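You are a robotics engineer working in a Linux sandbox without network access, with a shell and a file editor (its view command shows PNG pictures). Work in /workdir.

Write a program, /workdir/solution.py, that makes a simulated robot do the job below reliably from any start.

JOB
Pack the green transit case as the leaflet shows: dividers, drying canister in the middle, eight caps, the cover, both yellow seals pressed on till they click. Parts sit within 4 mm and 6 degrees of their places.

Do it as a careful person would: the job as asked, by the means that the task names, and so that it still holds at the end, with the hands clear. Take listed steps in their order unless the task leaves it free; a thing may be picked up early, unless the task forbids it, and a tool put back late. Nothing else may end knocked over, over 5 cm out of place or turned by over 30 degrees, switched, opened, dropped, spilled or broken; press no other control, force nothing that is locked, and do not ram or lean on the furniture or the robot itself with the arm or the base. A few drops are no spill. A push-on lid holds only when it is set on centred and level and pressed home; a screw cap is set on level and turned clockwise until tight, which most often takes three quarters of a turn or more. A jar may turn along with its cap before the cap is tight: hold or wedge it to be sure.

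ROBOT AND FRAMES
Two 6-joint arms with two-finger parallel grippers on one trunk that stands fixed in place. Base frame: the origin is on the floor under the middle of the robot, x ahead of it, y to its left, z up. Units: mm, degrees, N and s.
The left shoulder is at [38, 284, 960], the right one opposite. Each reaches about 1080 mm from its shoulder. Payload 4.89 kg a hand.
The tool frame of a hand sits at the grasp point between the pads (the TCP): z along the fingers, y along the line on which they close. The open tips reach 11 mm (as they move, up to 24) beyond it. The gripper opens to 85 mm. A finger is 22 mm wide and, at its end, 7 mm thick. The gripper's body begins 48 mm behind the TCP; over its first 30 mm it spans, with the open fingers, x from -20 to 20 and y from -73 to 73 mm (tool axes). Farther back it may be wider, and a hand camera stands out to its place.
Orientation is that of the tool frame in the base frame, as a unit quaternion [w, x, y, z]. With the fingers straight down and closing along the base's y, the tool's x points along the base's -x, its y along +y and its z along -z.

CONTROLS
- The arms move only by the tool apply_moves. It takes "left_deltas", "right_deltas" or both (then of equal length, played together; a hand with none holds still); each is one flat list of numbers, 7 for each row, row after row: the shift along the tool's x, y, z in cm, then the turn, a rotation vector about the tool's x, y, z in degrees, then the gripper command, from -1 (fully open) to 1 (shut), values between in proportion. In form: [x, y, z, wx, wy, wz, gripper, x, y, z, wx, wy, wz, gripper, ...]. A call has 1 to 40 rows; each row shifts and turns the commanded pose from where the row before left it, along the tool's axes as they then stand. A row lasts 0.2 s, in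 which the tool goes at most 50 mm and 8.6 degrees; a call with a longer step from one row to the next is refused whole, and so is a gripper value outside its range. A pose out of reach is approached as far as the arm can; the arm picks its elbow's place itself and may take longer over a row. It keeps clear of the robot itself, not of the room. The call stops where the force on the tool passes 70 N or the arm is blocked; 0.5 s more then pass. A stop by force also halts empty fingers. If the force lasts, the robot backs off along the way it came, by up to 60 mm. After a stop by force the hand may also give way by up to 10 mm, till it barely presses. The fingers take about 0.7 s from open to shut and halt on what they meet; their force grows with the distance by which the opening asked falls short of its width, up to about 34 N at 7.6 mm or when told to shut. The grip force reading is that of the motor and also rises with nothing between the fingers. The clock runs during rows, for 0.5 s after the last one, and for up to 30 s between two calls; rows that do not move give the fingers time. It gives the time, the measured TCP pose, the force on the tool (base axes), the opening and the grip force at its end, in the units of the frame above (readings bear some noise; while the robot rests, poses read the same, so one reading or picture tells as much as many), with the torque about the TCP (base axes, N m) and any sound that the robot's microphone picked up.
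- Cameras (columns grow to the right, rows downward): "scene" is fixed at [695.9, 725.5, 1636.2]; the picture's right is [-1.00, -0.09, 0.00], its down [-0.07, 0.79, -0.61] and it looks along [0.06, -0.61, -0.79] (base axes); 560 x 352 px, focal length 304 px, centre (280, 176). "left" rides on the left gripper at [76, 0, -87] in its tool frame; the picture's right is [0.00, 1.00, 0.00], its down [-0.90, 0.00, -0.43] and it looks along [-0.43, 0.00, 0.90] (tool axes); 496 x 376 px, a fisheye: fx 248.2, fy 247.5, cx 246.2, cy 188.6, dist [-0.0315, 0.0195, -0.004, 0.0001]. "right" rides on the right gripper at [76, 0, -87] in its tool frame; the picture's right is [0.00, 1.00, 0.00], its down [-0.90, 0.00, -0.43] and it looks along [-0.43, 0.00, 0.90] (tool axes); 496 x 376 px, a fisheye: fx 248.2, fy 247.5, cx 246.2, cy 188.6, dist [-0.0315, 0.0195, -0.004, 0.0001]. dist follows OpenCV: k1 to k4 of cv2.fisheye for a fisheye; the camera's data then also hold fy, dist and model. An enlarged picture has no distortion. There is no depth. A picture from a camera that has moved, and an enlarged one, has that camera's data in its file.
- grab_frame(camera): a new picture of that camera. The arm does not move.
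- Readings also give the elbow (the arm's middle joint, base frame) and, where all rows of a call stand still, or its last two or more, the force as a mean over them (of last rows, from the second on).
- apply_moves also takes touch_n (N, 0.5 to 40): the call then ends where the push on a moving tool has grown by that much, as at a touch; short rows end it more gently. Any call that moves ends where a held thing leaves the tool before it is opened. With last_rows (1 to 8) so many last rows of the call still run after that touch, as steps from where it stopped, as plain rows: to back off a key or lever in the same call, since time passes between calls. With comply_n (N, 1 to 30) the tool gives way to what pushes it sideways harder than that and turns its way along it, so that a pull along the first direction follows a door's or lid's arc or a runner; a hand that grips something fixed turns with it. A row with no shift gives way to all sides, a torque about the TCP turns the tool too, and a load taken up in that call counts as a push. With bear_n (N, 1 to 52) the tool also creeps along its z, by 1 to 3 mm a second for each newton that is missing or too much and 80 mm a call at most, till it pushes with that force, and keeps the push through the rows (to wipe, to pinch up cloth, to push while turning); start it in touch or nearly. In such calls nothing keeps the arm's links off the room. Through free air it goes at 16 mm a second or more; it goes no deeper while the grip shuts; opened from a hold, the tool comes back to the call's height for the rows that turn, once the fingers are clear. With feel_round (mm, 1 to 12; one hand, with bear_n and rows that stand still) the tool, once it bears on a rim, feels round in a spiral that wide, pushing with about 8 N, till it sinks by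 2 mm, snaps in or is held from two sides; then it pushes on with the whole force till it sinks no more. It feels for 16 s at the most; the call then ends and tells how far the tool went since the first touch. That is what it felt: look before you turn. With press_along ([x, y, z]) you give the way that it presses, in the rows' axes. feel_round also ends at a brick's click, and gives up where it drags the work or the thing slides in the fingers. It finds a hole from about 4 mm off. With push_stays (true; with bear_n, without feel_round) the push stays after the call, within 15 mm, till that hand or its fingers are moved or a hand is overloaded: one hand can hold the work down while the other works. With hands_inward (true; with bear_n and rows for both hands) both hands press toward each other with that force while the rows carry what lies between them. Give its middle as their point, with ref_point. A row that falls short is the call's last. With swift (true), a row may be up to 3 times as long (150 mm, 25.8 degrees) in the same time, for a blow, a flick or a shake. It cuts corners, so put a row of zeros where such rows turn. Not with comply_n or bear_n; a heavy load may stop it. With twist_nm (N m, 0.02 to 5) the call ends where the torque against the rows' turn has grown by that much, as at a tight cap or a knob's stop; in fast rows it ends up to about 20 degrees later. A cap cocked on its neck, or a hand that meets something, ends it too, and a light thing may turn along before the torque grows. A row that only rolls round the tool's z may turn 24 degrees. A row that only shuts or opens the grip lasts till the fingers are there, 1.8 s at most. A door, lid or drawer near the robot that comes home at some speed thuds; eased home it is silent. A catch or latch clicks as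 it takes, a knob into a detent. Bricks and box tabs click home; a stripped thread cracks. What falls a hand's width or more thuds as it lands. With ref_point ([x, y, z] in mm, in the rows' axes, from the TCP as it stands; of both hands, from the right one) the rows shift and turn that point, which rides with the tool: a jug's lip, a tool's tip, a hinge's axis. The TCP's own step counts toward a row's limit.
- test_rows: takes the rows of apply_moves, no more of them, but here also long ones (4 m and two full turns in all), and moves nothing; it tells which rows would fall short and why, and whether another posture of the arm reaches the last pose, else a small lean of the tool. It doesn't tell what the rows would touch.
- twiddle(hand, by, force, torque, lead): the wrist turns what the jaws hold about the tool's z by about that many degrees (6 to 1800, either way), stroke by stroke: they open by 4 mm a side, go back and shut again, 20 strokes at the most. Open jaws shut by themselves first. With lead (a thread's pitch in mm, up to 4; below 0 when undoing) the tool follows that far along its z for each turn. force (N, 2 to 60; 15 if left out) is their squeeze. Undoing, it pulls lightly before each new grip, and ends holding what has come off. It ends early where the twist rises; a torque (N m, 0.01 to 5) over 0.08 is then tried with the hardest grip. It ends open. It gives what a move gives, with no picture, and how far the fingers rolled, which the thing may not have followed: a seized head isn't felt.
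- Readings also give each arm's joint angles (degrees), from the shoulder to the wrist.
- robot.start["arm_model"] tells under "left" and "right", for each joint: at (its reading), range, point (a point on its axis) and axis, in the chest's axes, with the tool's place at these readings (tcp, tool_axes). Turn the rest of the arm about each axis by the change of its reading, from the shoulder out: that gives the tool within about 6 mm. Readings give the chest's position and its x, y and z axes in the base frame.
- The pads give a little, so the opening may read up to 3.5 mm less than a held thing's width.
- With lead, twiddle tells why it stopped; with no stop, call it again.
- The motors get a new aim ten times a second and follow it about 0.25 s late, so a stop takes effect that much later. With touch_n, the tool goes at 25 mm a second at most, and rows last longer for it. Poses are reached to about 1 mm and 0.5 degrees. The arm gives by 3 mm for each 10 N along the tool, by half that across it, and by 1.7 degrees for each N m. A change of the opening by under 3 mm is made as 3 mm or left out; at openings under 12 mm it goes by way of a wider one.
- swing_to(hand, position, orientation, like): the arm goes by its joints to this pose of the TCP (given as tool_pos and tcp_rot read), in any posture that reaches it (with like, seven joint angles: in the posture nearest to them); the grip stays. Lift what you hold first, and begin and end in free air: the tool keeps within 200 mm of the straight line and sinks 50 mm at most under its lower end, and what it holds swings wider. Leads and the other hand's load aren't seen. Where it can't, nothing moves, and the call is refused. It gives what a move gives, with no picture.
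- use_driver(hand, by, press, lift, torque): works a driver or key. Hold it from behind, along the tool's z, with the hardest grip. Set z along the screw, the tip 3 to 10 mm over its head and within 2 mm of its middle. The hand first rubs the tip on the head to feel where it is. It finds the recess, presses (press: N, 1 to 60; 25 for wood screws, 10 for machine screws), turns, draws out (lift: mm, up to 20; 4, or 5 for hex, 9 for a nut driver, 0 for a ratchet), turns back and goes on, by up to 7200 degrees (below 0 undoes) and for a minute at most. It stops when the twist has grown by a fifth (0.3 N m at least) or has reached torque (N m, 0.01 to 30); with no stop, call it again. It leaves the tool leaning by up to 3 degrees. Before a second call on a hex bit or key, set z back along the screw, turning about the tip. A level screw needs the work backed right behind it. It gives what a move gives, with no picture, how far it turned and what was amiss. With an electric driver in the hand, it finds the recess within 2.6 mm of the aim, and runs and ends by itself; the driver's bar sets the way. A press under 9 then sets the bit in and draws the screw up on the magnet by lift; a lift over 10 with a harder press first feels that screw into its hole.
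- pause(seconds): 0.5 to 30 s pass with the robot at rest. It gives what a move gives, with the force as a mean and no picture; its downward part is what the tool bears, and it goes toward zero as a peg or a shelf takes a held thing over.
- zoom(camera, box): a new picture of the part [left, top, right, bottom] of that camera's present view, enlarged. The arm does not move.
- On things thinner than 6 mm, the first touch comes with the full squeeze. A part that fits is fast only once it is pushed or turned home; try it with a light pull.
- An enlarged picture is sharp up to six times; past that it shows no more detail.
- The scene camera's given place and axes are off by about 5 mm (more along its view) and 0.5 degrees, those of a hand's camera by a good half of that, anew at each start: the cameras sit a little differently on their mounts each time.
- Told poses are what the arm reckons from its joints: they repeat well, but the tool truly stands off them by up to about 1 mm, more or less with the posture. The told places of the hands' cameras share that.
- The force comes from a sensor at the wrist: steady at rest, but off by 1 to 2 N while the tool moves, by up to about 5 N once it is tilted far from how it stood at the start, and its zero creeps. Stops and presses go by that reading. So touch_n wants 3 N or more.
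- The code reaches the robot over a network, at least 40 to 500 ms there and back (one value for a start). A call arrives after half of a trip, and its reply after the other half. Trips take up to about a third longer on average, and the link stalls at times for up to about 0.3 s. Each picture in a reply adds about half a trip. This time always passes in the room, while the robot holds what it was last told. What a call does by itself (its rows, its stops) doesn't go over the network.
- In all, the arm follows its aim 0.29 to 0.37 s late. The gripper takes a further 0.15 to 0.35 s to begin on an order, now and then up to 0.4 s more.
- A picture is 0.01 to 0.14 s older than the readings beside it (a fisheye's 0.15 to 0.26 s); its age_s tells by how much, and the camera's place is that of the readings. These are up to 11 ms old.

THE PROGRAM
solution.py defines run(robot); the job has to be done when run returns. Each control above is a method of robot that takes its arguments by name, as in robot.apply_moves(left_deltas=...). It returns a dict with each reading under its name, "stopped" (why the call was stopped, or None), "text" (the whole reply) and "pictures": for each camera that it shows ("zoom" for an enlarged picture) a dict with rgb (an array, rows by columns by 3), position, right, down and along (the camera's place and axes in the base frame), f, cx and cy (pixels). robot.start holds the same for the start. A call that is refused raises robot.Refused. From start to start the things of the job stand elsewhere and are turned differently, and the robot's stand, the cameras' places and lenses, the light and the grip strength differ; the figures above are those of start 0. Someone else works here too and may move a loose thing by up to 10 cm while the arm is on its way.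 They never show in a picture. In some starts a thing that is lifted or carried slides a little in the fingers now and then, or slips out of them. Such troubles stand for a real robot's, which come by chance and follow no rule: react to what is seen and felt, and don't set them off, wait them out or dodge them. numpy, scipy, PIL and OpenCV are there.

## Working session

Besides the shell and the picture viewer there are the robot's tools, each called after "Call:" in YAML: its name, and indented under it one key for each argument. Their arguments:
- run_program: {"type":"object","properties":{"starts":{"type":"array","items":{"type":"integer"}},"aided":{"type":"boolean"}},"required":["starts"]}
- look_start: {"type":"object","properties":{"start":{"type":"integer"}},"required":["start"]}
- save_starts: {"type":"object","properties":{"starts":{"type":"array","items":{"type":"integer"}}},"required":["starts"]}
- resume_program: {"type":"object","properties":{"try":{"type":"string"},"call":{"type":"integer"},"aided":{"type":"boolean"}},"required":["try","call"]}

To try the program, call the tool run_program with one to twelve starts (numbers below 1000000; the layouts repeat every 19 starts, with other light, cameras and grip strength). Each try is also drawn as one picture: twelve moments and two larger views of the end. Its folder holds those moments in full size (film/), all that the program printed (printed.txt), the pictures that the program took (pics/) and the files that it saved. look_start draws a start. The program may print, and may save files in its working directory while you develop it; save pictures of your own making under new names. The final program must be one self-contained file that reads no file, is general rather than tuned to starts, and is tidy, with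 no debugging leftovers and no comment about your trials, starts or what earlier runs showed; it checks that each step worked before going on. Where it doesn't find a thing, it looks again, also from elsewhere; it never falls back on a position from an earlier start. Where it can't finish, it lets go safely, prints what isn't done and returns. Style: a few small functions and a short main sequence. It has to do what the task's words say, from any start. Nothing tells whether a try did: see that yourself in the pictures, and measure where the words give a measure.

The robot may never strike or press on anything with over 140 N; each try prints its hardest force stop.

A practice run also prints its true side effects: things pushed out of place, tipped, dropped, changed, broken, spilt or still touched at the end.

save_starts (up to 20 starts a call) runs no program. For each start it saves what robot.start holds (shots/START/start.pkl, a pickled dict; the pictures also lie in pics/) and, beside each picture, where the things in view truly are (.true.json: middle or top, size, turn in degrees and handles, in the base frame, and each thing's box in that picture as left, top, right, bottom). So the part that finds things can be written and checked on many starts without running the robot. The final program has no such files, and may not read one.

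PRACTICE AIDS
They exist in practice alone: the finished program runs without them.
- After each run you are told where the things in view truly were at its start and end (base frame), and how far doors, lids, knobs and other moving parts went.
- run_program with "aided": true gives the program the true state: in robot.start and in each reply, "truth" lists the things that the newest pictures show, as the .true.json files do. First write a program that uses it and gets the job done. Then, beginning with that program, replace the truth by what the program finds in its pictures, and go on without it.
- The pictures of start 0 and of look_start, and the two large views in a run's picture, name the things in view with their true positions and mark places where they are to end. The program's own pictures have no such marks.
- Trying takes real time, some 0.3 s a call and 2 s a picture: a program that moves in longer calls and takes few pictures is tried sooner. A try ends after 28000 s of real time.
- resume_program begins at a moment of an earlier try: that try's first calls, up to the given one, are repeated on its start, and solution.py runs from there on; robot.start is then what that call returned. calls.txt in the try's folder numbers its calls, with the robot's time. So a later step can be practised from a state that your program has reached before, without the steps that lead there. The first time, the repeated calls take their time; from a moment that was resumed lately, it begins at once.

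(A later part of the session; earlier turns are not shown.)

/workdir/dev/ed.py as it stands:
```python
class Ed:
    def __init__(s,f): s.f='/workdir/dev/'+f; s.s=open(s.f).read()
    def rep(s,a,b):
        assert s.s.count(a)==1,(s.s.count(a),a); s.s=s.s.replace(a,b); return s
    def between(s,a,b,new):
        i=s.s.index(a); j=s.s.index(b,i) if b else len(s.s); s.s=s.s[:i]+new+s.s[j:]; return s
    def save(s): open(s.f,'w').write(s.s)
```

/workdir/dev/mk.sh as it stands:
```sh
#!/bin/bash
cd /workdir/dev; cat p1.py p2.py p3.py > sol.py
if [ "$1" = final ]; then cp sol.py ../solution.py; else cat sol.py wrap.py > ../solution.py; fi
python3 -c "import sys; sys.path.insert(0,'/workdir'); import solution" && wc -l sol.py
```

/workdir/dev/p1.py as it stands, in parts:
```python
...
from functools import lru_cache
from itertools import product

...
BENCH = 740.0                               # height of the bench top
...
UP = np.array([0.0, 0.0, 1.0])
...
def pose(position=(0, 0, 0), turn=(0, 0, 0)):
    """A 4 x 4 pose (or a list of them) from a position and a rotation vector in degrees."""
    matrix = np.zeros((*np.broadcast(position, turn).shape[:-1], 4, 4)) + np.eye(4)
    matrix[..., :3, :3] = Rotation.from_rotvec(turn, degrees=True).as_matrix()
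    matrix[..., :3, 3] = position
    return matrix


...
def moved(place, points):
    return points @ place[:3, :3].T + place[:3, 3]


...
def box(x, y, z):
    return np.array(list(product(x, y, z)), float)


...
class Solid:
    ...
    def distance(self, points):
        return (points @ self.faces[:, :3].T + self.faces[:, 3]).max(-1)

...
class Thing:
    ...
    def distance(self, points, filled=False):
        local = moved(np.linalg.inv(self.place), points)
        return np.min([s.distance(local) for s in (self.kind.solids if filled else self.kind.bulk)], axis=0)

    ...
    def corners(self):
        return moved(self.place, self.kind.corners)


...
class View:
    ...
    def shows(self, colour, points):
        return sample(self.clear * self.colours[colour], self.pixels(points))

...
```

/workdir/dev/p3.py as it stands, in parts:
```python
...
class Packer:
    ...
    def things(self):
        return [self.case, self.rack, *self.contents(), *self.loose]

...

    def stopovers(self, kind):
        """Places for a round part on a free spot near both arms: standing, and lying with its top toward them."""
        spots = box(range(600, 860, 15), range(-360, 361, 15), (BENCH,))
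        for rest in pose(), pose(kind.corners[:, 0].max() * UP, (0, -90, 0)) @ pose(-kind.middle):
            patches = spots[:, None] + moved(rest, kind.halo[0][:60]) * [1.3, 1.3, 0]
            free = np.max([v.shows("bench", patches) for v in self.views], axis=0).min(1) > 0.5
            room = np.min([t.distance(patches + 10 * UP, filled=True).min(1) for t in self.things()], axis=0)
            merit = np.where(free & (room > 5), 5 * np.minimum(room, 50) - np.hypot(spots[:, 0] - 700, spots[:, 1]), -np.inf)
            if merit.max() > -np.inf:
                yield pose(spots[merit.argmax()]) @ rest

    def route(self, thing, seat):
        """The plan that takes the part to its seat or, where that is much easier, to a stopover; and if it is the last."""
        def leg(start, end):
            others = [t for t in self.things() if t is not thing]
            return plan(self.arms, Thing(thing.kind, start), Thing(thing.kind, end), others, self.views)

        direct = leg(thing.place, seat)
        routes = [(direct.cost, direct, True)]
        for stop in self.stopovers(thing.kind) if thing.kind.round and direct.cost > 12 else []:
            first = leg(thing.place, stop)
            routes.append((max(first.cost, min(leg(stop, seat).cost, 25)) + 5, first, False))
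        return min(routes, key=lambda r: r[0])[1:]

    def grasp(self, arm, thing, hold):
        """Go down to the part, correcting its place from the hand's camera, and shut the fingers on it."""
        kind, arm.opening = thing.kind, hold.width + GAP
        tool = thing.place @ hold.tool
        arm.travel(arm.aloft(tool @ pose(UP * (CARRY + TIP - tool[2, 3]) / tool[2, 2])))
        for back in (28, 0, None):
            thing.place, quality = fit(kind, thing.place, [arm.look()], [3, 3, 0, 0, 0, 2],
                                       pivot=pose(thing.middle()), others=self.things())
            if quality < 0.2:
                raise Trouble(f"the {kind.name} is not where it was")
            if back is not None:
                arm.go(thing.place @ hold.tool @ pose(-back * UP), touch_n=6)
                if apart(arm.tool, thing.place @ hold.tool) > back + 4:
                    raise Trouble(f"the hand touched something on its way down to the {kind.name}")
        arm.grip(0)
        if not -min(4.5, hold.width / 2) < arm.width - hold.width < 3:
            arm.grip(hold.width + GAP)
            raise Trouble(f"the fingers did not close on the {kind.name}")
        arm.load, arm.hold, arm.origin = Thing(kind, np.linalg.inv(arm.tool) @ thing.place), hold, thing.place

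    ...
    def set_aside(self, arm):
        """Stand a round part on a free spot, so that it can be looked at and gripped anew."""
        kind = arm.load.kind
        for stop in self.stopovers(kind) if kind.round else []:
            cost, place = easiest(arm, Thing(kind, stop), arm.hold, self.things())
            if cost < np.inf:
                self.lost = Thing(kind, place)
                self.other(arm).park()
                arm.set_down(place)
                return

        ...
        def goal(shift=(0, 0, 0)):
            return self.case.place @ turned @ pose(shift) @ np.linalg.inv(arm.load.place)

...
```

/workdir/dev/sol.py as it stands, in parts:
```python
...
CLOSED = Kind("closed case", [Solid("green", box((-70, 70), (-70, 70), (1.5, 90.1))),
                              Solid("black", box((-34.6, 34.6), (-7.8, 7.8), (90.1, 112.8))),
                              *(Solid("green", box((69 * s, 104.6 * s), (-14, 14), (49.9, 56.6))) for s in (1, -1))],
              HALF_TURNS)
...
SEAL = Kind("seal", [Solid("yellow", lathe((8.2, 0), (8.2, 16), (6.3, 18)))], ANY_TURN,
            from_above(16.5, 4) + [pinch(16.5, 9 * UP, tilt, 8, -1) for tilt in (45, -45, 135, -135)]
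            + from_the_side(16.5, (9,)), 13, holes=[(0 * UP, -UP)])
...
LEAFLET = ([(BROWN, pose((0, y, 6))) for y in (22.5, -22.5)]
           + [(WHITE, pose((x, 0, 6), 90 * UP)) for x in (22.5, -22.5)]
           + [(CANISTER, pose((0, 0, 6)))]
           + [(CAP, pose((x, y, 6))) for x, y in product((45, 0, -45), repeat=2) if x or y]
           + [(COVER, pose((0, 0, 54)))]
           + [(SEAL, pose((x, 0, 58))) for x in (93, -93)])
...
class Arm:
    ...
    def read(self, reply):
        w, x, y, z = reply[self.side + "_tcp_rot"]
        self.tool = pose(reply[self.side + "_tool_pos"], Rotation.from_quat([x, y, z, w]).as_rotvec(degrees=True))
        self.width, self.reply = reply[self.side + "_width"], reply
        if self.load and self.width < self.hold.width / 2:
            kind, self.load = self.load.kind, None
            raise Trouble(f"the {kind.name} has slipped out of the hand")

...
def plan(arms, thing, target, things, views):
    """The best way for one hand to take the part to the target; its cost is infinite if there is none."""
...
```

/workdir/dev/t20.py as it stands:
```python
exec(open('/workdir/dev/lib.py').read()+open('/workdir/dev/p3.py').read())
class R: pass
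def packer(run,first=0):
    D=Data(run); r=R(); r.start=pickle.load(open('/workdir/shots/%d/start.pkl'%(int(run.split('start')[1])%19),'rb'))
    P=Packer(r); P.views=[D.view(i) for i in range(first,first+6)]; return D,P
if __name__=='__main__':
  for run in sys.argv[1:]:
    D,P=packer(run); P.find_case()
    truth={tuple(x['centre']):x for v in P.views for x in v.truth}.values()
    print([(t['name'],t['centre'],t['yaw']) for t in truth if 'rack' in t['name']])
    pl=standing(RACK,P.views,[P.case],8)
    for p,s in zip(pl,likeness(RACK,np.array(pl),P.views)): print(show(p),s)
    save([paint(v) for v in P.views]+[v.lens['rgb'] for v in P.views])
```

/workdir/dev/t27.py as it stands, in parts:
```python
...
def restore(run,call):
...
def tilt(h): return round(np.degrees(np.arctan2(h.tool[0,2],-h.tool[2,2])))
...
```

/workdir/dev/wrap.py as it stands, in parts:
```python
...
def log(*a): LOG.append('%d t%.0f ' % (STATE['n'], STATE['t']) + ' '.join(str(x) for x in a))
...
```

Call:
run_program:
  starts: [13,15,23,2]
  aided: true

```text
start 13: the program ran to its end; ended at 750 s after 282 calls; force stops 0; side effects: none; picture: runs/017_start13/film.png
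truly, at the start (base frame, mm): transit case middle [811.0, -5.0, 775.0], turned -168.0 degrees; brown divider middle [658.0, 175.0, 767.0], turned -90.0 degrees; brown divider middle [703.0, 175.0, 767.0], turned -90.0 degrees; white divider middle [748.0, 175.0, 767.0], turned -90.0 degrees; white divider middle [793.0, 175.0, 767.0], turned -90.0 degrees; white-banded cap middle [651.0, -78.0, 779.0], turned 60.0 degrees; white-banded cap middle [608.0, -208.0, 779.0], turned 110.0 degrees; white-banded cap middle [937.0, -227.0, 779.0], turned 17.0 degrees; white-banded cap middle [932.0, -405.0, 779.0], turned -122.0 degrees; white-banded cap middle [832.0, -437.0, 779.0], turned -162.0 degrees; white-banded cap middle [792.0, -272.0, 785.0], turned -90.0 degrees; white-banded cap middle [906.0, -139.0, 779.0], turned 149.0 degrees; white-banded cap middle [945.0, -319.0, 779.0], turned -176.0 degrees; drying canister middle [661.0, -430.0, 778.0], turned 26.0 degrees; transit case cover middle [794.0, 333.0, 770.0], turned 3.0 degrees; yellow seal middle [753.0, -434.0, 749.0], turned 167.0 degrees
truly, at the end (base frame, mm): transit case middle [811.0, -5.0, 775.0], turned -168.0 degrees; brown divider middle [658.0, 175.0, 767.0], turned -90.0 degrees; brown divider middle [703.0, 175.0, 767.0], turned -90.0 degrees; white divider middle [748.0, 175.0, 767.0], turned -90.0 degrees; white divider middle [793.0, 175.0, 767.0], turned -90.0 degrees; white-banded cap middle [651.0, -78.0, 779.0], turned 60.0 degrees; white-banded cap middle [608.0, -208.0, 779.0], turned 110.0 degrees; white-banded cap middle [937.0, -227.0, 779.0], turned 17.0 degrees; white-banded cap middle [932.0, -405.0, 779.0], turned -122.0 degrees; white-banded cap middle [832.0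, -437.0, 779.0], turned -162.0 degrees; white-banded cap middle [792.0, -272.0, 785.0], turned -90.0 degrees; white-banded cap middle [906.0, -139.0, 779.0], turned 149.0 degrees; white-banded cap middle [945.0, -319.0, 779.0], turned -176.0 degrees; drying canister middle [661.0, -430.0, 778.0], turned 26.0 degrees; transit case cover middle [811.0, -5.0, 824.0], turned 13.0 degrees; yellow seal middle [902.0, 15.0, 807.0], turned 149.0 degrees
Trying again: forced drop.
Trying again: forced drop.
Trying again: no hand can take the seal to its place.
Trying again: no hand can take the seal to its place.
Trying again: no hand can take the seal to its place.
Trying again: no hand can take the seal to its place.
Trying again: no hand can take the seal to its place.
15

start 15: the program ran to its end; ended at 947 s after 320 calls; force stops 0; side effects: none; picture: runs/017_start15/film.png
truly, at the start (base frame, mm): transit case middle [894.0, -30.0, 775.0], turned 105.0 degrees; brown divider middle [707.0, 175.0, 767.0], turned -90.0 degrees; brown divider middle [752.0, 175.0, 767.0], turned -90.0 degrees; white divider middle [797.0, 175.0, 767.0], turned -90.0 degrees; white divider middle [842.0, 175.0, 767.0], turned -90.0 degrees; white-banded cap middle [758.0, -75.0, 779.0], turned 134.0 degrees; white-banded cap middle [702.0, 41.0, 779.0], turned 173.0 degrees; white-banded cap middle [678.0, -26.0, 779.0], turned -50.0 degrees; white-banded cap middle [731.0, -440.0, 779.0], turned 8.0 degrees; white-banded cap middle [825.0, -207.0, 785.0], turned -89.0 degrees; white-banded cap middle [989.0, -437.0, 779.0], turned 140.0 degrees; white-banded cap middle [1016.0, -286.0, 779.0], turned 154.0 degrees; white-banded cap middle [890.0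, -268.0, 785.0], turned -89.0 degrees; drying canister middle [760.0, -352.0, 778.0], turned 30.0 degrees; transit case cover middle [894.0, 381.0, 770.0], turned -159.0 degrees; yellow seal middle [922.0, -398.0, 749.0], turned 175.0 degrees
truly, at the end (base frame, mm): transit case middle [893.0, -30.0, 775.0], turned 106.0 degrees; brown divider middle [707.0, 175.0, 767.0], turned -90.0 degrees; brown divider middle [752.0, 175.0, 767.0], turned -90.0 degrees; white divider middle [797.0, 175.0, 767.0], turned -90.0 degrees; white divider middle [842.0, 175.0, 767.0], turned -90.0 degrees; white-banded cap middle [758.0, -75.0, 779.0], turned 134.0 degrees; white-banded cap middle [702.0, 41.0, 779.0], turned 173.0 degrees; white-banded cap middle [678.0, -26.0, 779.0], turned -50.0 degrees; white-banded cap middle [731.0, -440.0, 779.0], turned 8.0 degrees; white-banded cap middle [825.0, -207.0, 785.0], turned -89.0 degrees; white-banded cap middle [989.0, -437.0, 779.0], turned 140.0 degrees; white-banded cap middle [1016.0, -286.0, 779.0], turned 154.0 degrees; white-banded cap middle [890.0, -268.0, 785.0], turned -89.0 degrees; drying canister middle [760.0, -352.0, 778.0], turned 30.0 degrees; transit case cover middle [893.0, -30.0, 824.0], turned 106.0 degrees; yellow seal middle [779.0, -32.0, 748.0], turned -45.0 degrees
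Trying again: the seal is not where it was.
Trying again: forced drop.
Trying again: no hand can take the seal to its place.
Trying again: no hand can take the seal to its place.
Trying again: no hand can take the seal to its place.
Trying again: no hand can take the seal to its place.
Trying again: no hand can take the seal to its place.
Trying again: no hand can take the seal to its place.
15

start 23: the program ran to its end; ended at 809 s after 273 calls; force stops 0; side effects: none; picture: runs/017_start23/film.png
truly, at the start (base frame, mm): transit case middle [892.0, -47.0, 775.0], turned -88.0 degrees; brown divider middle [758.0, 175.0, 767.0], turned -90.0 degrees; brown divider middle [802.0, 175.0, 767.0], turned -90.0 degrees; white divider middle [847.0, 175.0, 767.0], turned -90.0 degrees; white divider middle [892.0, 175.0, 767.0], turned -90.0 degrees; white-banded cap middle [750.0, -126.0, 779.0], turned 53.0 degrees; white-banded cap middle [757.0, -418.0, 779.0], turned 134.0 degrees; white-banded cap middle [867.0, -379.0, 779.0], turned 17.0 degrees; white-banded cap middle [946.0, -357.0, 779.0], turned 114.0 degrees; white-banded cap middle [892.0, -208.0, 785.0], turned -90.0 degrees; white-banded cap middle [1056.0, -250.0, 779.0], turned 166.0 degrees; white-banded cap middle [972.0, 100.0, 779.0], turned 89.0 degrees; white-banded cap middle [1029.0, -96.0, 779.0], turned -90.0 degrees; drying canister middle [859.0, -491.0, 778.0], turned 7.0 degrees; transit case cover middle [944.0, 407.0, 770.0], turned -177.0 degrees; yellow seal middle [747.0, -46.0, 749.0], turned 115.0 degrees
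truly, at the end (base frame, mm): transit case middle [892.0, -47.0, 775.0], turned -88.0 degrees; brown divider middle [758.0, 175.0, 767.0], turned -90.0 degrees; brown divider middle [802.0, 175.0, 767.0], turned -90.0 degrees; white divider middle [847.0, 175.0, 767.0], turned -90.0 degrees; white divider middle [892.0, 175.0, 767.0], turned -90.0 degrees; white-banded cap middle [750.0, -126.0, 779.0], turned 53.0 degrees; white-banded cap middle [757.0, -418.0, 779.0], turned 134.0 degrees; white-banded cap middle [867.0, -379.0, 779.0], turned 17.0 degrees; white-banded cap middle [946.0, -357.0, 779.0], turned 114.0 degrees; white-banded cap middle [892.0, -208.0, 785.0], turned -90.0 degrees; white-banded cap middle [1056.0, -250.0, 779.0], turned 166.0 degrees; white-banded cap middle [972.0, 100.0, 779.0], turned 89.0 degrees; white-banded cap middle [1029.0, -96.0, 779.0], turned -90.0 degrees; drying canister middle [859.0, -491.0, 778.0], turned 7.0 degrees; transit case cover middle [893.0, -48.0, 824.0], turned 92.0 degrees; yellow seal middle [794.0, -29.0, 749.0], turned 99.0 degrees
Trying again: forced drop.
Trying again: no hand can take the seal to its place.
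Trying again: no hand can take the seal to its place.
Trying again: no hand can take the seal to its place.
Trying again: no hand can take the seal to its place.
Trying again: no hand can take the seal to its place.
Trying again: no hand can take the seal to its place.
15

start 2: the program ran to its end; ended at 723 s after 251 calls; force stops 0; side effects: tc seal1 on the floor; picture: runs/017_start2/film.png
truly, at the start (base frame, mm): transit case middle [856.0, -99.0, 775.0], turned -92.0 degrees; brown divider middle [708.0, 125.0, 767.0], turned -90.0 degrees; brown divider middle [752.0, 125.0, 767.0], turned -90.0 degrees; white divider middle [797.0, 125.0, 767.0], turned -90.0 degrees; white divider middle [842.0, 125.0, 767.0], turned -90.0 degrees; white-banded cap middle [646.0, -283.0, 779.0], turned -32.0 degrees; white-banded cap middle [723.0, -85.0, 779.0], turned 36.0 degrees; white-banded cap middle [852.0, -476.0, 779.0], turned 81.0 degrees; white-banded cap middle [719.0, -509.0, 779.0], turned 112.0 degrees; white-banded cap middle [740.0, -402.0, 779.0], turned -17.0 degrees; white-banded cap middle [994.0, -429.0, 779.0], turned -178.0 degrees; white-banded cap middle [1015.0, -18.0, 779.0], turned -113.0 degrees; white-banded cap middle [907.0, -260.0, 785.0], turned -174.0 degrees; drying canister middle [1017.0, -219.0, 778.0], turned 149.0 degrees; transit case cover middle [844.0, 354.0, 770.0], turned -60.0 degrees; yellow seal middle [911.0, -418.0, 749.0], turned -10.0 degrees
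truly, at the end (base frame, mm): transit case middle [855.0, -98.0, 775.0], turned -92.0 degrees; brown divider middle [708.0, 125.0, 767.0], turned -90.0 degrees; brown divider middle [752.0, 125.0, 767.0], turned -90.0 degrees; white divider middle [797.0, 125.0, 767.0], turned -90.0 degrees; white divider middle [842.0, 125.0, 767.0], turned -90.0 degrees; white-banded cap middle [646.0, -283.0, 779.0], turned -32.0 degrees; white-banded cap middle [723.0, -85.0, 779.0], turned 36.0 degrees; white-banded cap middle [852.0, -476.0, 779.0], turned 81.0 degrees; white-banded cap middle [719.0, -509.0, 779.0], turned 112.0 degrees; white-banded cap middle [740.0, -402.0, 779.0], turned -17.0 degrees; white-banded cap middle [994.0, -429.0, 779.0], turned -178.0 degrees; white-banded cap middle [1015.0, -18.0, 779.0], turned -113.0 degrees; white-banded cap middle [907.0, -260.0, 785.0], turned -174.0 degrees; drying canister middle [1017.0, -219.0, 778.0], turned 149.0 degrees; transit case cover middle [856.0, -98.0, 824.0], turned -93.0 degrees; yellow seal middle [859.0, -5.0, 807.0], turned 74.0 degrees
Trying again: the seal is not where it was.
Trying again: forced drop.
Trying again: no seal is to be seen.
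Trying again: no seal is to be seen.
Trying again: no seal is to be seen.
Trying again: no seal is to be seen.
Trying again: no seal is to be seen.
Trying again: no seal is to be seen.
15
```

```bash
cd /workdir/runs; for s in 13 15 23 2; do echo == $s; grep "SEARCH\|TROUBLE\|DROP\|PLAN\|snap" 017_start$s/log.txt | cut -c1-170 | awk '/no hand|no seal/{n++} n<1' ; done
```

```text
== 13
34 t89 PLAN cover [794.4 333.8 740.    0.    0.    2.9] left tilt 0 w 16 roll 1 -33 to [810.   -4.3 794. ] cost 17.1
52 t139 PLAN seal [ 669.1 -366.8  740.     0.     0.    -0. ] right tilt 15 w 16.5 roll 119 7 to [901.3  15.6 798. ] cost 11.5
61 t161 DROP seal lift 103 tilt [-12.2   2.5   0. ]
62 t162 TROUBLE forced drop
77 t194 SEARCH seal truth [([753.0, -434.0, 749.0], 167.0, 0)]
92 t237 SEARCH found [ 740.8 -385.7  748.8   31.5   84.9   15.6]err [-3.6 45.8  0.5] yaw 167.0 tilt 0
92 t237 NOPLAN seal [ 740.8 -385.7  748.8   31.5   84.9   15.6] [901.7  15.8 798.    0.    0.   12.4]
92 t237 NOPLAN seal [ 740.8 -385.7  748.8   31.5   84.9   15.6] [660.  45. 740.   0.   0.   0.]
92 t237 PLAN seal [660.  45. 740.   0.   0.   0.] left tilt 15 w 16.5 roll -39 -31 to [901.7  15.8 798. ] cost 9.9
92 t237 NOPLAN seal [ 740.8 -385.7  748.8   31.5   84.9   15.6] [684.    0.  748.2   0.  -90.    0. ]
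92 t237 NOPLAN seal [684.    0.  748.2   0.  -90.    0. ] [901.7  15.8 798.    0.    0.   12.4]
92 t237 PLAN seal [ 753.6 -432.9  740.     0.     0.     0.1] right tilt 15 w 16.5 roll -45 7 to [901.7  15.8 798. ] cost 10.0
114 t293     r {'bear_n': 28} [907.6  16.9 842.2] F [-1.9 -0.1 27.9] M [-0.14, 0.06, -0.01] w 0.0  ['heard: snap']
115 t295 NOPLAN seal [ 740.8 -385.7  748.8   31.5   84.9   15.6] [721.1 -24.2 798.    0.    0.   12.4]
115 t295 NOPLAN seal [ 740.8 -385.7  748.8   31.5   84.9   15.6] [660.  45. 740.   0.   0.   0.]
115 t295 PLAN seal [660.  45. 740.   0.   0.   0.] right tilt 8 w 16.5 roll 13 9 to [721.1 -24.2 798. ] cost 2.2
115 t295 PLAN seal [ 740.8 -385.7  748.8   31.5   84.9   15.6] right tilt 90 w 16.5 roll 7 -152 to [669.   45.  748.2] cost 18.2
115 t295 PLAN seal [669.   45.  748.2   0.  -90.    0. ] right tilt 45 w 16.5 roll -153 -6 to [721.1 -24.2 798. ] cost 24.6
127 t334 PLAN seal [ 669.    45.   748.2 -180.    90.     0. ] right tilt 45 w 16.5 roll -153 -6 to [721.1 -24.2 798. ] cost 24.6
127 t334 PLAN seal [ 669.    45.   748.2 -180.    90.     0. ] left tilt -45 w 16.5 roll -21 -160 to [690. -15. 740.] cost 25.9
127 t334 PLAN seal [690. -15. 740.   0.   0.   0.] left tilt -15 w 16.5 roll 138 141 to [721.1 -24.2 798. ] cost 8.4
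127 t334 NOPLAN seal [ 669.    45.   748.2 -180.    90.     0. ] [699.  -15.  748.2   0.  -90.    0. ]
127 t334 NOPLAN seal [699.  -15.  748.2   0.  -90.    0. ] [721.1 -24.2 798.    0.    0.   12.4]
135 t358 DROP seal lift 48 tilt [ 10.7 -15.7   0. ]
136 t359 TROUBLE forced drop
151 t394 SEARCH seal truth [([902.0, 15.0, 807.0], 149.0, 0)]
166 t439 SEARCH found [ 710.3   64.5  758.7 -179.8   -0.4   -0.1]err [-191.7   49.6  -57.3] yaw 149.0 tilt 0
166 t439 NOPLAN seal [ 710.3   64.5  758.7 -179.8   -0.4   -0.1] [720.3 -24.5 798.    0.    0.   12.5]
166 t439 NOPLAN seal [ 710.3   64.5  758.7 -179.8   -0.4   -0.1] [630.  15. 740.   0.   0.   0.]
166 t439 PLAN seal [630.  15. 740.   0.   0.   0.] left tilt -8 w 16.5 roll -23 142 to [720.3 -24.5 798. ] cost 4.0
166 t439 NOPLAN seal [ 710.3   64.5  758.7 -179.8   -0.4   -0.1] [684.    0.  748.2   0.  -90.    0. ]
166 t439 PLAN seal [684.    0.  748.2   0.  -90.    0. ] left tilt -45 w 16.5 roll -24 143 to [720.3 -24.5 798. ] cost 23.6
== 15
34 t91 PLAN cover [894.9 380.2 740.    0.    0.   20.5] left tilt 29 w 16 roll -15 59 to [893.1 -30.2 794. ] cost 20.6
52 t146 PLAN seal [ 850.8 -395.3  740.     0.     0.    -0.1] right tilt -45 w 16.5 roll 46 -126 to [869.9  59.8 798. ] cost 23.8
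52 t146 PLAN seal [ 850.8 -395.3  740.     0.     0.    -0.1] right tilt 0 w 16.5 roll 7 15 to [ 675. -120.  740.] cost 0.2
52 t146 PLAN seal [ 675. -120.  740.    0.    0.    0.] left tilt 8 w 16.5 roll 150 62 to [869.9  59.8 798. ] cost 4.1
52 t146 PLAN seal [ 850.8 -395.3  740.     0.     0.    -0.1] right tilt -45 w 16.5 roll 46 15 to [ 684.  -120.   748.2] cost 18.1
52 t146 PLAN seal [ 684.  -120.   748.2    0.   -90.     0. ] left tilt -45 w 16.5 roll -31 -93 to [869.9  59.8 798. ] cost 34.4
57 t172 TROUBLE the seal is not where it was
72 t204 SEARCH seal truth [([922.0, -398.0, 749.0], 175.0, 0)]
87 t252 SEARCH found [ 787.3 -393.   741.1   -0.6    0.2    0.1]err [-134.7    5.1    1.1] yaw 175.0 tilt 0
87 t252 PLAN seal [ 923.5 -398.2  740.     0.     0.    -0. ] right tilt 45 w 16.5 roll -37 54 to [870.9  58.6 798. ] cost 23.7
87 t252 PLAN seal [ 923.5 -398.2  740.     0.     0.    -0. ] right tilt 0 w 16.5 roll -7 15 to [ 675. -120.  740.] cost 0.2
87 t252 PLAN seal [ 675. -120.  740.    0.    0.    0.] left tilt 8 w 16.5 roll 150 62 to [870.9  58.6 798. ] cost 4.1
87 t252 PLAN seal [ 923.5 -398.2  740.     0.     0.    -0. ] right tilt -45 w 16.5 roll 104 15 to [ 684.  -120.   748.2] cost 19.8
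87 t252 PLAN seal [ 684.  -120.   748.2    0.   -90.     0. ] left tilt -45 w 16.5 roll -31 -93 to [870.9  58.6 798. ] cost 35.8
98 t290 PLAN seal [ 675. -120.  740.    0.    0.    0.] left tilt 8 w 16.5 roll 150 62 to [870.9  58.6 798. ] cost 4.1
107 t315 DROP seal lift 89 tilt [11.8  4.   0. ]
108 t316 TROUBLE forced drop
123 t350 SEARCH seal truth [([779.0, -32.0, 748.0], -45.0, 87)]
138 t395 SEARCH found [786.7 -25.2 749.5 -55.7  88.5 168.3]err [1.2 0.5 1.6] yaw -45.0 tilt 87
138 t395 NOPLAN seal [786.7 -25.2 749.5 -55.7  88.5 168.3] [871.1  58.6 798.    0.    0.  104.6]
138 t395 NOPLAN seal [786.7 -25.2 749.5 -55.7  88.5 168.3] [ 675. -120.  740.    0.    0.    0.]
138 t395 PLAN seal [ 675. -120.  740.    0.    0.    0.] left tilt 8 w 16.5 roll 150 62 to [871.1  58.6 798. ] cost 4.1
138 t395 NOPLAN seal [786.7 -25.2 749.5 -55.7  88.5 168.3] [ 684.  -120.   748.2    0.   -90.     0. ]
138 t395 PLAN seal [ 684.  -120.   748.2    0.   -90.     0. ] left tilt -45 w 16.5 roll -31 -93 to [871.1  58.6 798. ] cost 33.9
138 t395 PLAN seal [ 787.3 -393.   741.1   -0.6    0.2    0.1] right tilt -45 w 16.5 roll 22 -126 to [871.1  58.6 798. ] cost 23.3
138 t395 PLAN seal [ 787.3 -393.   741.1   -0.6    0.2    0.1] right tilt -15 w 16.5 roll 6 26 to [ 675. -120.  740.] cost 3.2
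138 t395 PLAN seal [ 675. -120.  740.    0.    0.    0.] left tilt 8 w 16.5 roll 150 62 to [871.1  58.6 798. ] cost 4.1
138 t395 PLAN seal [ 787.3 -393.   741.1   -0.6    0.2    0.1] right tilt -45 w 16.5 roll 22 15 to [ 684.  -120.   748.2] cost 17.6
138 t395 PLAN seal [ 684.  -120.   748.2    0.   -90.     0. ] left tilt -45 w 16.5 roll -31 -93 to [871.1  58.6 798. ] cost 33.9
149 t454 NOPLAN seal [786.7 -25.2 749.5 -55.7  88.5 168.3] [871.1  58.6 798.    0.    0.  104.6]
149 t454 NOPLAN seal [786.7 -25.2 749.5 -55.7  88.5 168.3] [765.  60. 740.   0.   0.   0.]
149 t454 PLAN seal [765.  60. 740.   0.   0.   0.] left tilt -8 w 16.5 roll 12 -118 to [871.1  58.6 798. ] cost 5.9
149 t454 NOPLAN seal [786.7 -25.2 749.5 -55.7  88.5 168.3] [774.   60.  748.2   0.  -90.    0. ]
149 t454 NOPLAN seal [774.   60.  748.2   0.  -90.    0. ] [871.1  58.6 798.    0.    0.  104.6]
149 t454 PLAN seal [ 675. -120.  740.    0.    0.  -15.] left tilt 8 w 16.5 roll 150 62 to [871.1  58.6 798. ] cost 4.1
172 t522     l {'bear_n': 28} [872.3  53.8 841.3] F [-4.3  0.7 29. ] M [0.06, 0.11, 0.03] w 0.0  ['heard: snap']
173 t524 NOPLAN seal [786.7 -25.2 749.5 -55.7  88.5 168.3] [ 917.1 -119.8  798.     0.     0.   104.8]
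173 t524 NOPLAN seal [786.7 -25.2 749.5 -55.7  88.5 168.3] [ 675. -120.  740.    0.    0.    0.]
173 t524 PLAN seal [ 675. -120.  740.    0.    0.    0.] right tilt -15 w 16.5 roll 26 97 to [ 917.1 -119.8  798. ] cost 7.7
173 t524 NOPLAN seal [786.7 -25.2 749.5 -55.7  88.5 168.3] [ 684.  -120.   748.2    0.   -90.     0. ]
173 t524 PLAN seal [ 684.  -120.   748.2    0.   -90.     0. ] right tilt -45 w 16.5 roll 15 88 to [ 917.1 -119.8  798. ] cost 33.2
== 23
34 t95 PLAN cover [944.7 406.2 740.    0.    0.    3.1] left tilt 35 w 16 roll 5 72 to [892.  -47.6 794. ] cost 22.7
52 t155 PLAN seal [747.9 -46.6 740.    0.    0.   -0.1] left tilt -22 w 16.5 roll -159 -103 to [888.5  41.7 798. ] cost 6.6
61 t183 DROP seal lift 90 tilt [ 2.5 -9.5 -0. ]
62 t184 TROUBLE forced drop
77 t218 SEARCH seal truth [([794.0, -29.0, 749.0], 99.0, 180)]
92 t270 SEARCH found [ 794.3  -29.6  759.6 -179.1   -1.8    4.9]err [ 0.6 -0.5  1.6] yaw 99.0 tilt 180
92 t270 NOPLAN seal [ 794.3  -29.6  759.6 -179.1   -1.8    4.9] [889.4  44.9 798.    0.    0.   92.1]
92 t270 NOPLAN seal [ 794.3  -29.6  759.6 -179.1   -1.8    4.9] [705.   0. 740.   0.   0.   0.]
92 t270 PLAN seal [705.   0. 740.   0.   0.   0.] left tilt -8 w 16.5 roll -22 -106 to [889.4  44.9 798. ] cost 6.5
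92 t270 NOPLAN seal [ 794.3  -29.6  759.6 -179.1   -1.8    4.9] [714.    0.  748.2   0.  -90.    0. ]
92 t270 PLAN seal [714.    0.  748.2   0.  -90.    0. ] left tilt -45 w 16.5 roll -22 -98 to [889.4  44.9 798. ] cost 48.8
92 t270 NOPLAN seal [ 883.  -434.8  740.     0.     0.     0.1] [889.4  44.9 798.    0.    0.   92.1]
92 t270 PLAN seal [ 883.  -434.8  740.     0.     0.     0.1] right tilt 0 w 16.5 roll -85 -7 to [705.   0. 740.] cost 1.0
92 t270 PLAN seal [705.   0. 740.   0.   0.   0.] left tilt -8 w 16.5 roll -22 -106 to [889.4  44.9 798. ] cost 6.5
92 t270 NOPLAN seal [ 883.  -434.8  740.     0.     0.     0.1] [714.    0.  748.2   0.  -90.    0. ]
92 t270 PLAN seal [714.    0.  748.2   0.  -90.    0. ] left tilt -45 w 16.5 roll -22 -98 to [889.4  44.9 798. ] cost 48.8
103 t315 NOPLAN seal [ 794.3  -29.6  759.6 -179.1   -1.8    4.9] [889.4  44.9 798.    0.    0.   92.1]
103 t315 NOPLAN seal [ 794.3  -29.6  759.6 -179.1   -1.8    4.9] [750.  45. 740.   0.   0.   0.]
103 t315 PLAN seal [750.  45. 740.   0.   0.   0.] left tilt 15 w 16.5 roll 60 76 to [889.4  44.9 798. ] cost 5.7
103 t315 NOPLAN seal [ 794.3  -29.6  759.6 -179.1   -1.8    4.9] [714.   60.  748.2   0.  -90.    0. ]
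103 t315 PLAN seal [714.   60.  748.2   0.  -90.    0. ] left tilt -45 w 16.5 roll -18 -98 to [889.4  44.9 798. ] cost 47.8
103 t315 PLAN seal [705.   0. 740.   0.   0.  30.] left tilt -8 w 16.5 roll -22 -106 to [889.4  44.9 798. ] cost 6.5
125 t375     l {'bear_n': 28} [890.1  42.7 840.2] F [-3.7  1.  27.9] M [0.27, 0.1, 0.01] w 0.0  ['heard: snap']
126 t376 NOPLAN seal [ 794.3  -29.6  759.6 -179.1   -1.8    4.9] [ 896.  -141.1  798.     0.     0.    92.2]
126 t376 NOPLAN seal [ 794.3  -29.6  759.6 -179.1   -1.8    4.9] [705.   0. 740.   0.   0.   0.]
126 t376 PLAN seal [705.   0. 740.   0.   0.   0.] right tilt -8 w 16.5 roll 22 95 to [ 896.  -141.1  798. ] cost 3.6
126 t376 NOPLAN seal [ 794.3  -29.6  759.6 -179.1   -1.8    4.9] [714.    0.  748.2   0.  -90.    0. ]
126 t376 PLAN seal [714.    0.  748.2   0.  -90.    0. ] right tilt -45 w 16.5 roll 22 83 to [ 896.  -141.1  798. ] cost 48.4
== 2
34 t99 PLAN cover [844.1 354.5 740.    0.    0.  120.1] left tilt 42 w 16 roll 74 73 to [856.6 -98.  794. ] cost 22.5
52 t160 PLAN seal [ 737.3 -149.5  740.     0.     0.     0. ] left tilt -22 w 16.5 roll 98 -102 to [860.9  -4.1 798. ] cost 8.5
57 t178 TROUBLE the seal is not where it was
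72 t216 SEARCH seal truth [([911.0, -418.0, 749.0], -10.0, 0)]
87 t268 SEARCH found [ 672.7 -110.8  740.5    0.9   -0.9   -1.4]err [-238.5  307.     0.5] yaw -10.0 tilt 0
87 t268 PLAN seal [ 672.7 -110.8  740.5    0.9   -0.9   -1.4] left tilt -8 w 16.5 roll -44 -106 to [860.   -4.1 798. ] cost 7.7
95 t290 DROP seal lift 110 tilt [ 2.4 -8.6  0. ]
96 t292 TROUBLE forced drop
111 t326 SEARCH seal truth [([911.0, -418.0, 749.0], -10.0, 0)]
156 t454 SEARCH failed
156 t454 PLAN seal [ 910.8 -416.6  740.     0.     0.     0.1] right tilt 8 w 16.5 roll -9 -71 to [860.   -4.2 798. ] cost 7.8
178 t514     r {'bear_n': 28} [861.3   3.  841.2] F [-1.9  0.3 27.7] M [-0.14, 0.32, -0.01] w 0.0  ['heard: snap']
```

```bash
cd /workdir/dev; cat t28.py; python3 - <<'E'
from ed import Ed
Ed('p1.py').rep('from itertools import product','from itertools import permutations, product').save()
Ed('p3.py').between('    def stopovers(','    def grasp(','''    def stopovers(self, kind):
        """Places for a round part on a free spot near both arms: standing, and lying in three directions."""
        spots = box(range(600, 860, 15), range(-360, 361, 15), (BENCH,))
        lying = pose(kind.corners[:, 0].max() * UP, (0, -90, 0)) @ pose(-kind.middle)
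        for rest in [pose(), *(pose(turn=a * UP) @ lying for a in (0, 75, -75))] if kind.round else []:
            patches = spots[:, None] + moved(rest, kind.halo[0][:60]) * [1.3, 1.3, 0]
            free = np.max([v.shows("bench", patches) for v in self.views], axis=0).min(1) > 0.5
            room = np.min([t.distance(patches + 10 * UP, filled=True).min(1) for t in self.things()], axis=0)
            merit = np.where(free & (room > 5), 5 * np.minimum(room, 60) - np.hypot(spots[:, 0] - 700, spots[:, 1]), -np.inf)
            if merit.max() > -np.inf:
                yield pose(spots[merit.argmax()]) @ rest

    def route(self, thing, seat):
        """The plan for the first leg of the easiest way to the seat, and whether that leg gets there."""
        places, others = [thing.place, seat], [t for t in self.things() if t is not thing]

        @lru_cache
        def leg(start, end):
            return plan(self.arms, Thing(thing.kind, places[start]), Thing(thing.kind, places[end]), others, self.views)

        def cost(stops):
            return max(map(lambda a, b: leg(a, b).cost, (0, *stops), (*stops, 1))) + 5 * len(stops)

        best = ()
        if cost(best) > 12:
            places += self.stopovers(thing.kind)
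        for count in (1, 2):
            if cost(best) > 12 * count:
                best = min([best, *permutations(range(2, len(places)), count)], key=cost)
        return leg(0, (*best, 1)[0]), not best

''').rep('''self.stopovers(kind) if kind.round else []:
            cost, place''','''self.stopovers(kind):
            cost, place''').save()
E
```

```text
exec(open('/workdir/dev/t27.py').read().split("if __name__=='__main__':\n    D,P=restore")[0])
for a in sys.argv[1:]:
    run,call=a.split(','); D,P=restore(run,int(call)); th=P.loose[-1]; seat=P.case.place@[s for k,s in LEAFLET if k is th.kind][0]
    for n in range(4):
        t=time.time(); w,last=P.route(th,seat)
        print(a,show(th.place).round(),w.arm and (w.arm.side,tilt(w.hold),w.hold.width,round(w.cost,1),show(w.goal).round()),last,'t%.0f'%(time.time()-t))
        if last: break
        P.loose.remove(th); th=Thing(th.kind,w.goal); P.loose.append(th)
```

```bash
cd /workdir/dev; cat t27.py | head -30; export OMP_NUM_THREADS=1; cat > t34.py <<'E'
exec(open('/workdir/dev/t27.py').read().split("if __name__=='__main__':\n    D,P=restore")[0])
# seals dropped at random on a bench that is otherwise packed
import types
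rnd=np.random.default_rng(int(sys.argv[1]))
for a in sys.argv[2:]:
    run,call=a.split(','); D,P=restore(run,int(call)); P.loose=[]; P.packed=LEAFLET[:14]; P.case.kind=CLOSED
    class V: 
        def shows(s,c,p): return np.ones(p.shape[:-1])
    P.views=[V()]
    for trial in range(9):
        while True:
            c=np.array([rnd.uniform(640,1000),rnd.uniform(-480,60),748.5])
            if P.case.distance(c+50*UP,True)>25 and P.rack.distance(c)>25: break
        mode=trial%3; R=pose(turn=rnd.uniform(0,360)*UP)@pose(turn=(0,[90,90,180][mode],0))
        th=Thing(SEAL,pose(c)@R@pose(-SEAL.middle)); P.loose=[th]; seat=P.case.place@LEAFLET[14+trial%2][1]; out=[]; t=time.time()
        d=P.case.distance(c+10*UP,True)
        for n in range(4):
            w,last=P.route(th,seat)
            out.append(w.arm and (w.arm.side[0],tilt(w.hold),round(w.cost),w.goal[:3,2].round(1).tolist()))
            if last or not w.arm: break
            th=Thing(th.kind,w.goal); P.loose=[th]
        print(run,c[:2].round(),'d%.0f'%d,R[:3,2].round(1),out,'t%.0f'%(time.time()-t),flush=True)
E
(python3 t34.py 1 017_start13,166 017_start15,138 > o1.txt 2>&1 &  python3 t34.py 2 017_start23,92 017_start2,156 > o2.txt 2>&1; wait); cat o1.txt o2.txt | sed 's/np.float64//g'
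```

```text
exec(open('/workdir/dev/t20.py').read().split("if __name__")[0])
import re
def restore(run,call):
    D,P=packer(run); K={k.name:k for k in NAME}
    P.case=Thing(CASE,[f for f in D.fits if f['kind']=='CASE' and len(f['views'])==7][-1]['end'])
    P.rack=Thing(RACK,max([f for f in D.fits if f['kind']=='FULL_RACK'],key=lambda f:f['q'])['end'])
    for l in open(f'/workdir/runs/{run}/log.txt'):
        m=re.match(r'%d t\d+  stock (.*?) \[(.*?)\]'%call,l)
        if m:
            v=np.array(m[2].split(),float); P.loose.append(Thing(K[m[1]],pose(v[:3],Rotation.from_euler('xyz',v[3:],degrees=True).as_rotvec(degrees=True))))
    return D,P
def tilt(h): return round(np.degrees(np.arctan2(h.tool[0,2],-h.tool[2,2])))
def why(arm,tool,opening,things):
    points, margins = moved(tool, hand_points(opening)), 3 + 0.1 * (TIP - hand_points(opening)[:, 2])
    r={'bench':((points[:, 2] - BENCH + 1.5) / margins).min()}
    for i,t in enumerate(things): r['%s%d'%(t.kind.name,i)]=(t.distance(points)/margins).min()
    k=min(r,key=r.get)
    return 'down %.2f spare %.0f roll %.0f %s %.2f'%(tool[2,2],min(arm.spare(tool), arm.spare(raised(tool, 70))),arm.roll(tool),k,r[k])
if __name__=='__main__':
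    D,P=restore(sys.argv[1],int(sys.argv[2])); th=P.loose.pop(); arm=P.arms[int(sys.argv[3])]
    for th in [th]+[Thing(th.kind,s) for s in P.stopovers(th.kind)][1:]:
      print(show(th.place))
      for h in th.kind.holds:
        p=min((th.place@pose(turn=a*UP) for a in th.kind.turns),key=lambda p:(p@h.tool)[2,2])
        if (p@h.tool)[2,2]<-0.45: print(tilt(h),h.width,why(arm,p@h.tool,h.width+22,P.things()),'best',easiest(arm,th,h,22,P.things(),P.views)[0])
017_start13 [692.  32.] d38 [-0.4  0.9  0. ] [('l', 45, 21, [0.0, 0.0, 1.0]), ('r', 15, 9, [0.0, 0.0, 1.0])] t7
017_start13 [ 787. -183.] d100 [1.  0.2 0. ] [('r', 90, 12, [-0.3, 1.0, 0.0]), ('l', -45, 20, [0.0, 0.0, 1.0])] t8
017_start13 [ 911. -189.] d132 [-0.  0. -1.] [('r', -135, 21, [-0.3, 1.0, 0.0]), ('l', -45, 21, [0.0, 0.0, 1.0]), ('l', 15, 9, [0.0, 0.0, 1.0])] t13
017_start13 [ 924. -316.] d259 [-1.   0.3  0. ] [('r', 45, 21, [0.0, 0.0, 1.0])] t1
017_start13 [ 688. -262.] d156 [0.3 1.  0. ] [('l', 45, 22, [0.0, 0.0, 1.0]), ('r', 15, 9, [0.0, 0.0, 1.0])] t7
017_start13 [ 741. -218.] d124 [ 0. -0. -1.] [('r', -135, 20, [-0.3, 1.0, 0.0]), ('l', -45, 20, [0.0, 0.0, 1.0])] t7
017_start13 [986. -89.] d84 [-1.  -0.3  0. ] [('r', -68, 22, [-1.0, 0.0, 0.0]), ('l', -45, 19, [0.0, 0.0, 1.0]), ('l', 15, 9, [0.0, 0.0, 1.0])] t9
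017_start13 [ 740. -393.] d295 [ 1.  -0.2  0. ] [('r', 45, 18, [0.0, 0.0, 1.0])] t1
017_start13 [ 826. -417.] d337 [-0. -0. -1.] [('r', -135, 21, [-0.3, 1.0, 0.0]), ('l', -45, 21, [0.0, 0.0, 1.0]), ('l', 15, 9, [0.0, 0.0, 1.0])] t12
Traceback (most recent call last):
  File "/workdir/dev/t34.py", line 6, in <module>
    run,call=a.split(','); D,P=restore(run,int(call)); P.loose=[]; P.packed=LEAFLET[:14]; P.case.kind=CLOSED
                               ~~~~~~~^^^^^^^^^^^^^^^
  File "<string>", line 4, in restore
  File "<string>", line 4, in packer
TypeError: 'numpy.ndarray' object is not callable
017_start23 [ 734. -319.] d160 [ 0.4 -0.9  0. ] [('r', 45, 19, [0.0, 0.0, 1.0]), ('l', 22, 4, [0.0, 0.0, 1.0])] t3
017_start23 [ 673. -156.] d153 [-0.1 -1.   0. ] [('r', 45, 20, [0.0, 0.0, 1.0])] t2
017_start23 [ 708. -450.] d291 [-0.  0. -1.] [('r', -135, 21, [-0.3, 1.0, 0.0]), ('l', -45, 21, [0.0, 0.0, 1.0])] t8
017_start23 [ 694. -246.] d135 [-0.5 -0.9  0. ] [('r', 45, 21, [0.0, 0.0, 1.0])] t2
017_start23 [ 792. -138.] d33 [ 1.  -0.2  0. ] [('r', 135, 22, [-0.3, 1.0, 0.0]), ('l', -45, 21, [0.0, 0.0, 1.0])] t6
017_start23 [ 886. -269.] d116 [ 0.  0. -1.] [('r', -135, 21, [-0.3, 1.0, 0.0]), ('l', -90, 10, [-1.0, 0.0, 0.0]), ('r', -45, 19, [0.0, 0.0, 1.0])] t6
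017_start23 [ 765. -204.] d81 [ 0.8 -0.6  0. ] [('r', 45, 18, [0.0, 0.0, 1.0]), ('l', 22, 4, [0.0, 0.0, 1.0])] t2
017_start23 [ 919. -308.] d157 [ 0.9 -0.5  0. ] [('r', -90, 13, [-1.0, 0.0, 0.0]), ('r', -45, 19, [0.0, 0.0, 1.0])] t2
017_start23 [ 679. -424.] d263 [ 0.  0. -1.] [('r', 135, 21, [-0.3, 1.0, 0.0]), ('l', -45, 21, [0.0, 0.0, 1.0])] t5
Traceback (most recent call last):
  File "/workdir/dev/t34.py", line 6, in <module>
    run,call=a.split(','); D,P=restore(run,int(call)); P.loose=[]; P.packed=LEAFLET[:14]; P.case.kind=CLOSED
                               ~~~~~~~^^^^^^^^^^^^^^^
  File "<string>", line 4, in restore
  File "<string>", line 4, in packer
TypeError: 'numpy.ndarray' object is not callable
```

```bash
cd /workdir/dev; ./mk.sh; cat > summ.sh <<'E'
#!/bin/bash
# usage: summ.sh 018
for d in /workdir/runs/$1_*; do echo "$(basename $d): snaps $(grep -c snap $d/log.txt) feel $(grep -c feel_round $d/log.txt) $(tail -1 $d/log.txt) $(grep TROUBLE $d/log.txt | sed 's/TROUBLE//' | cut -c1-70 | head -6 | tr '\n' ';')"; done
E
chmod +x summ.sh
```

```text
1023 sol.py
```

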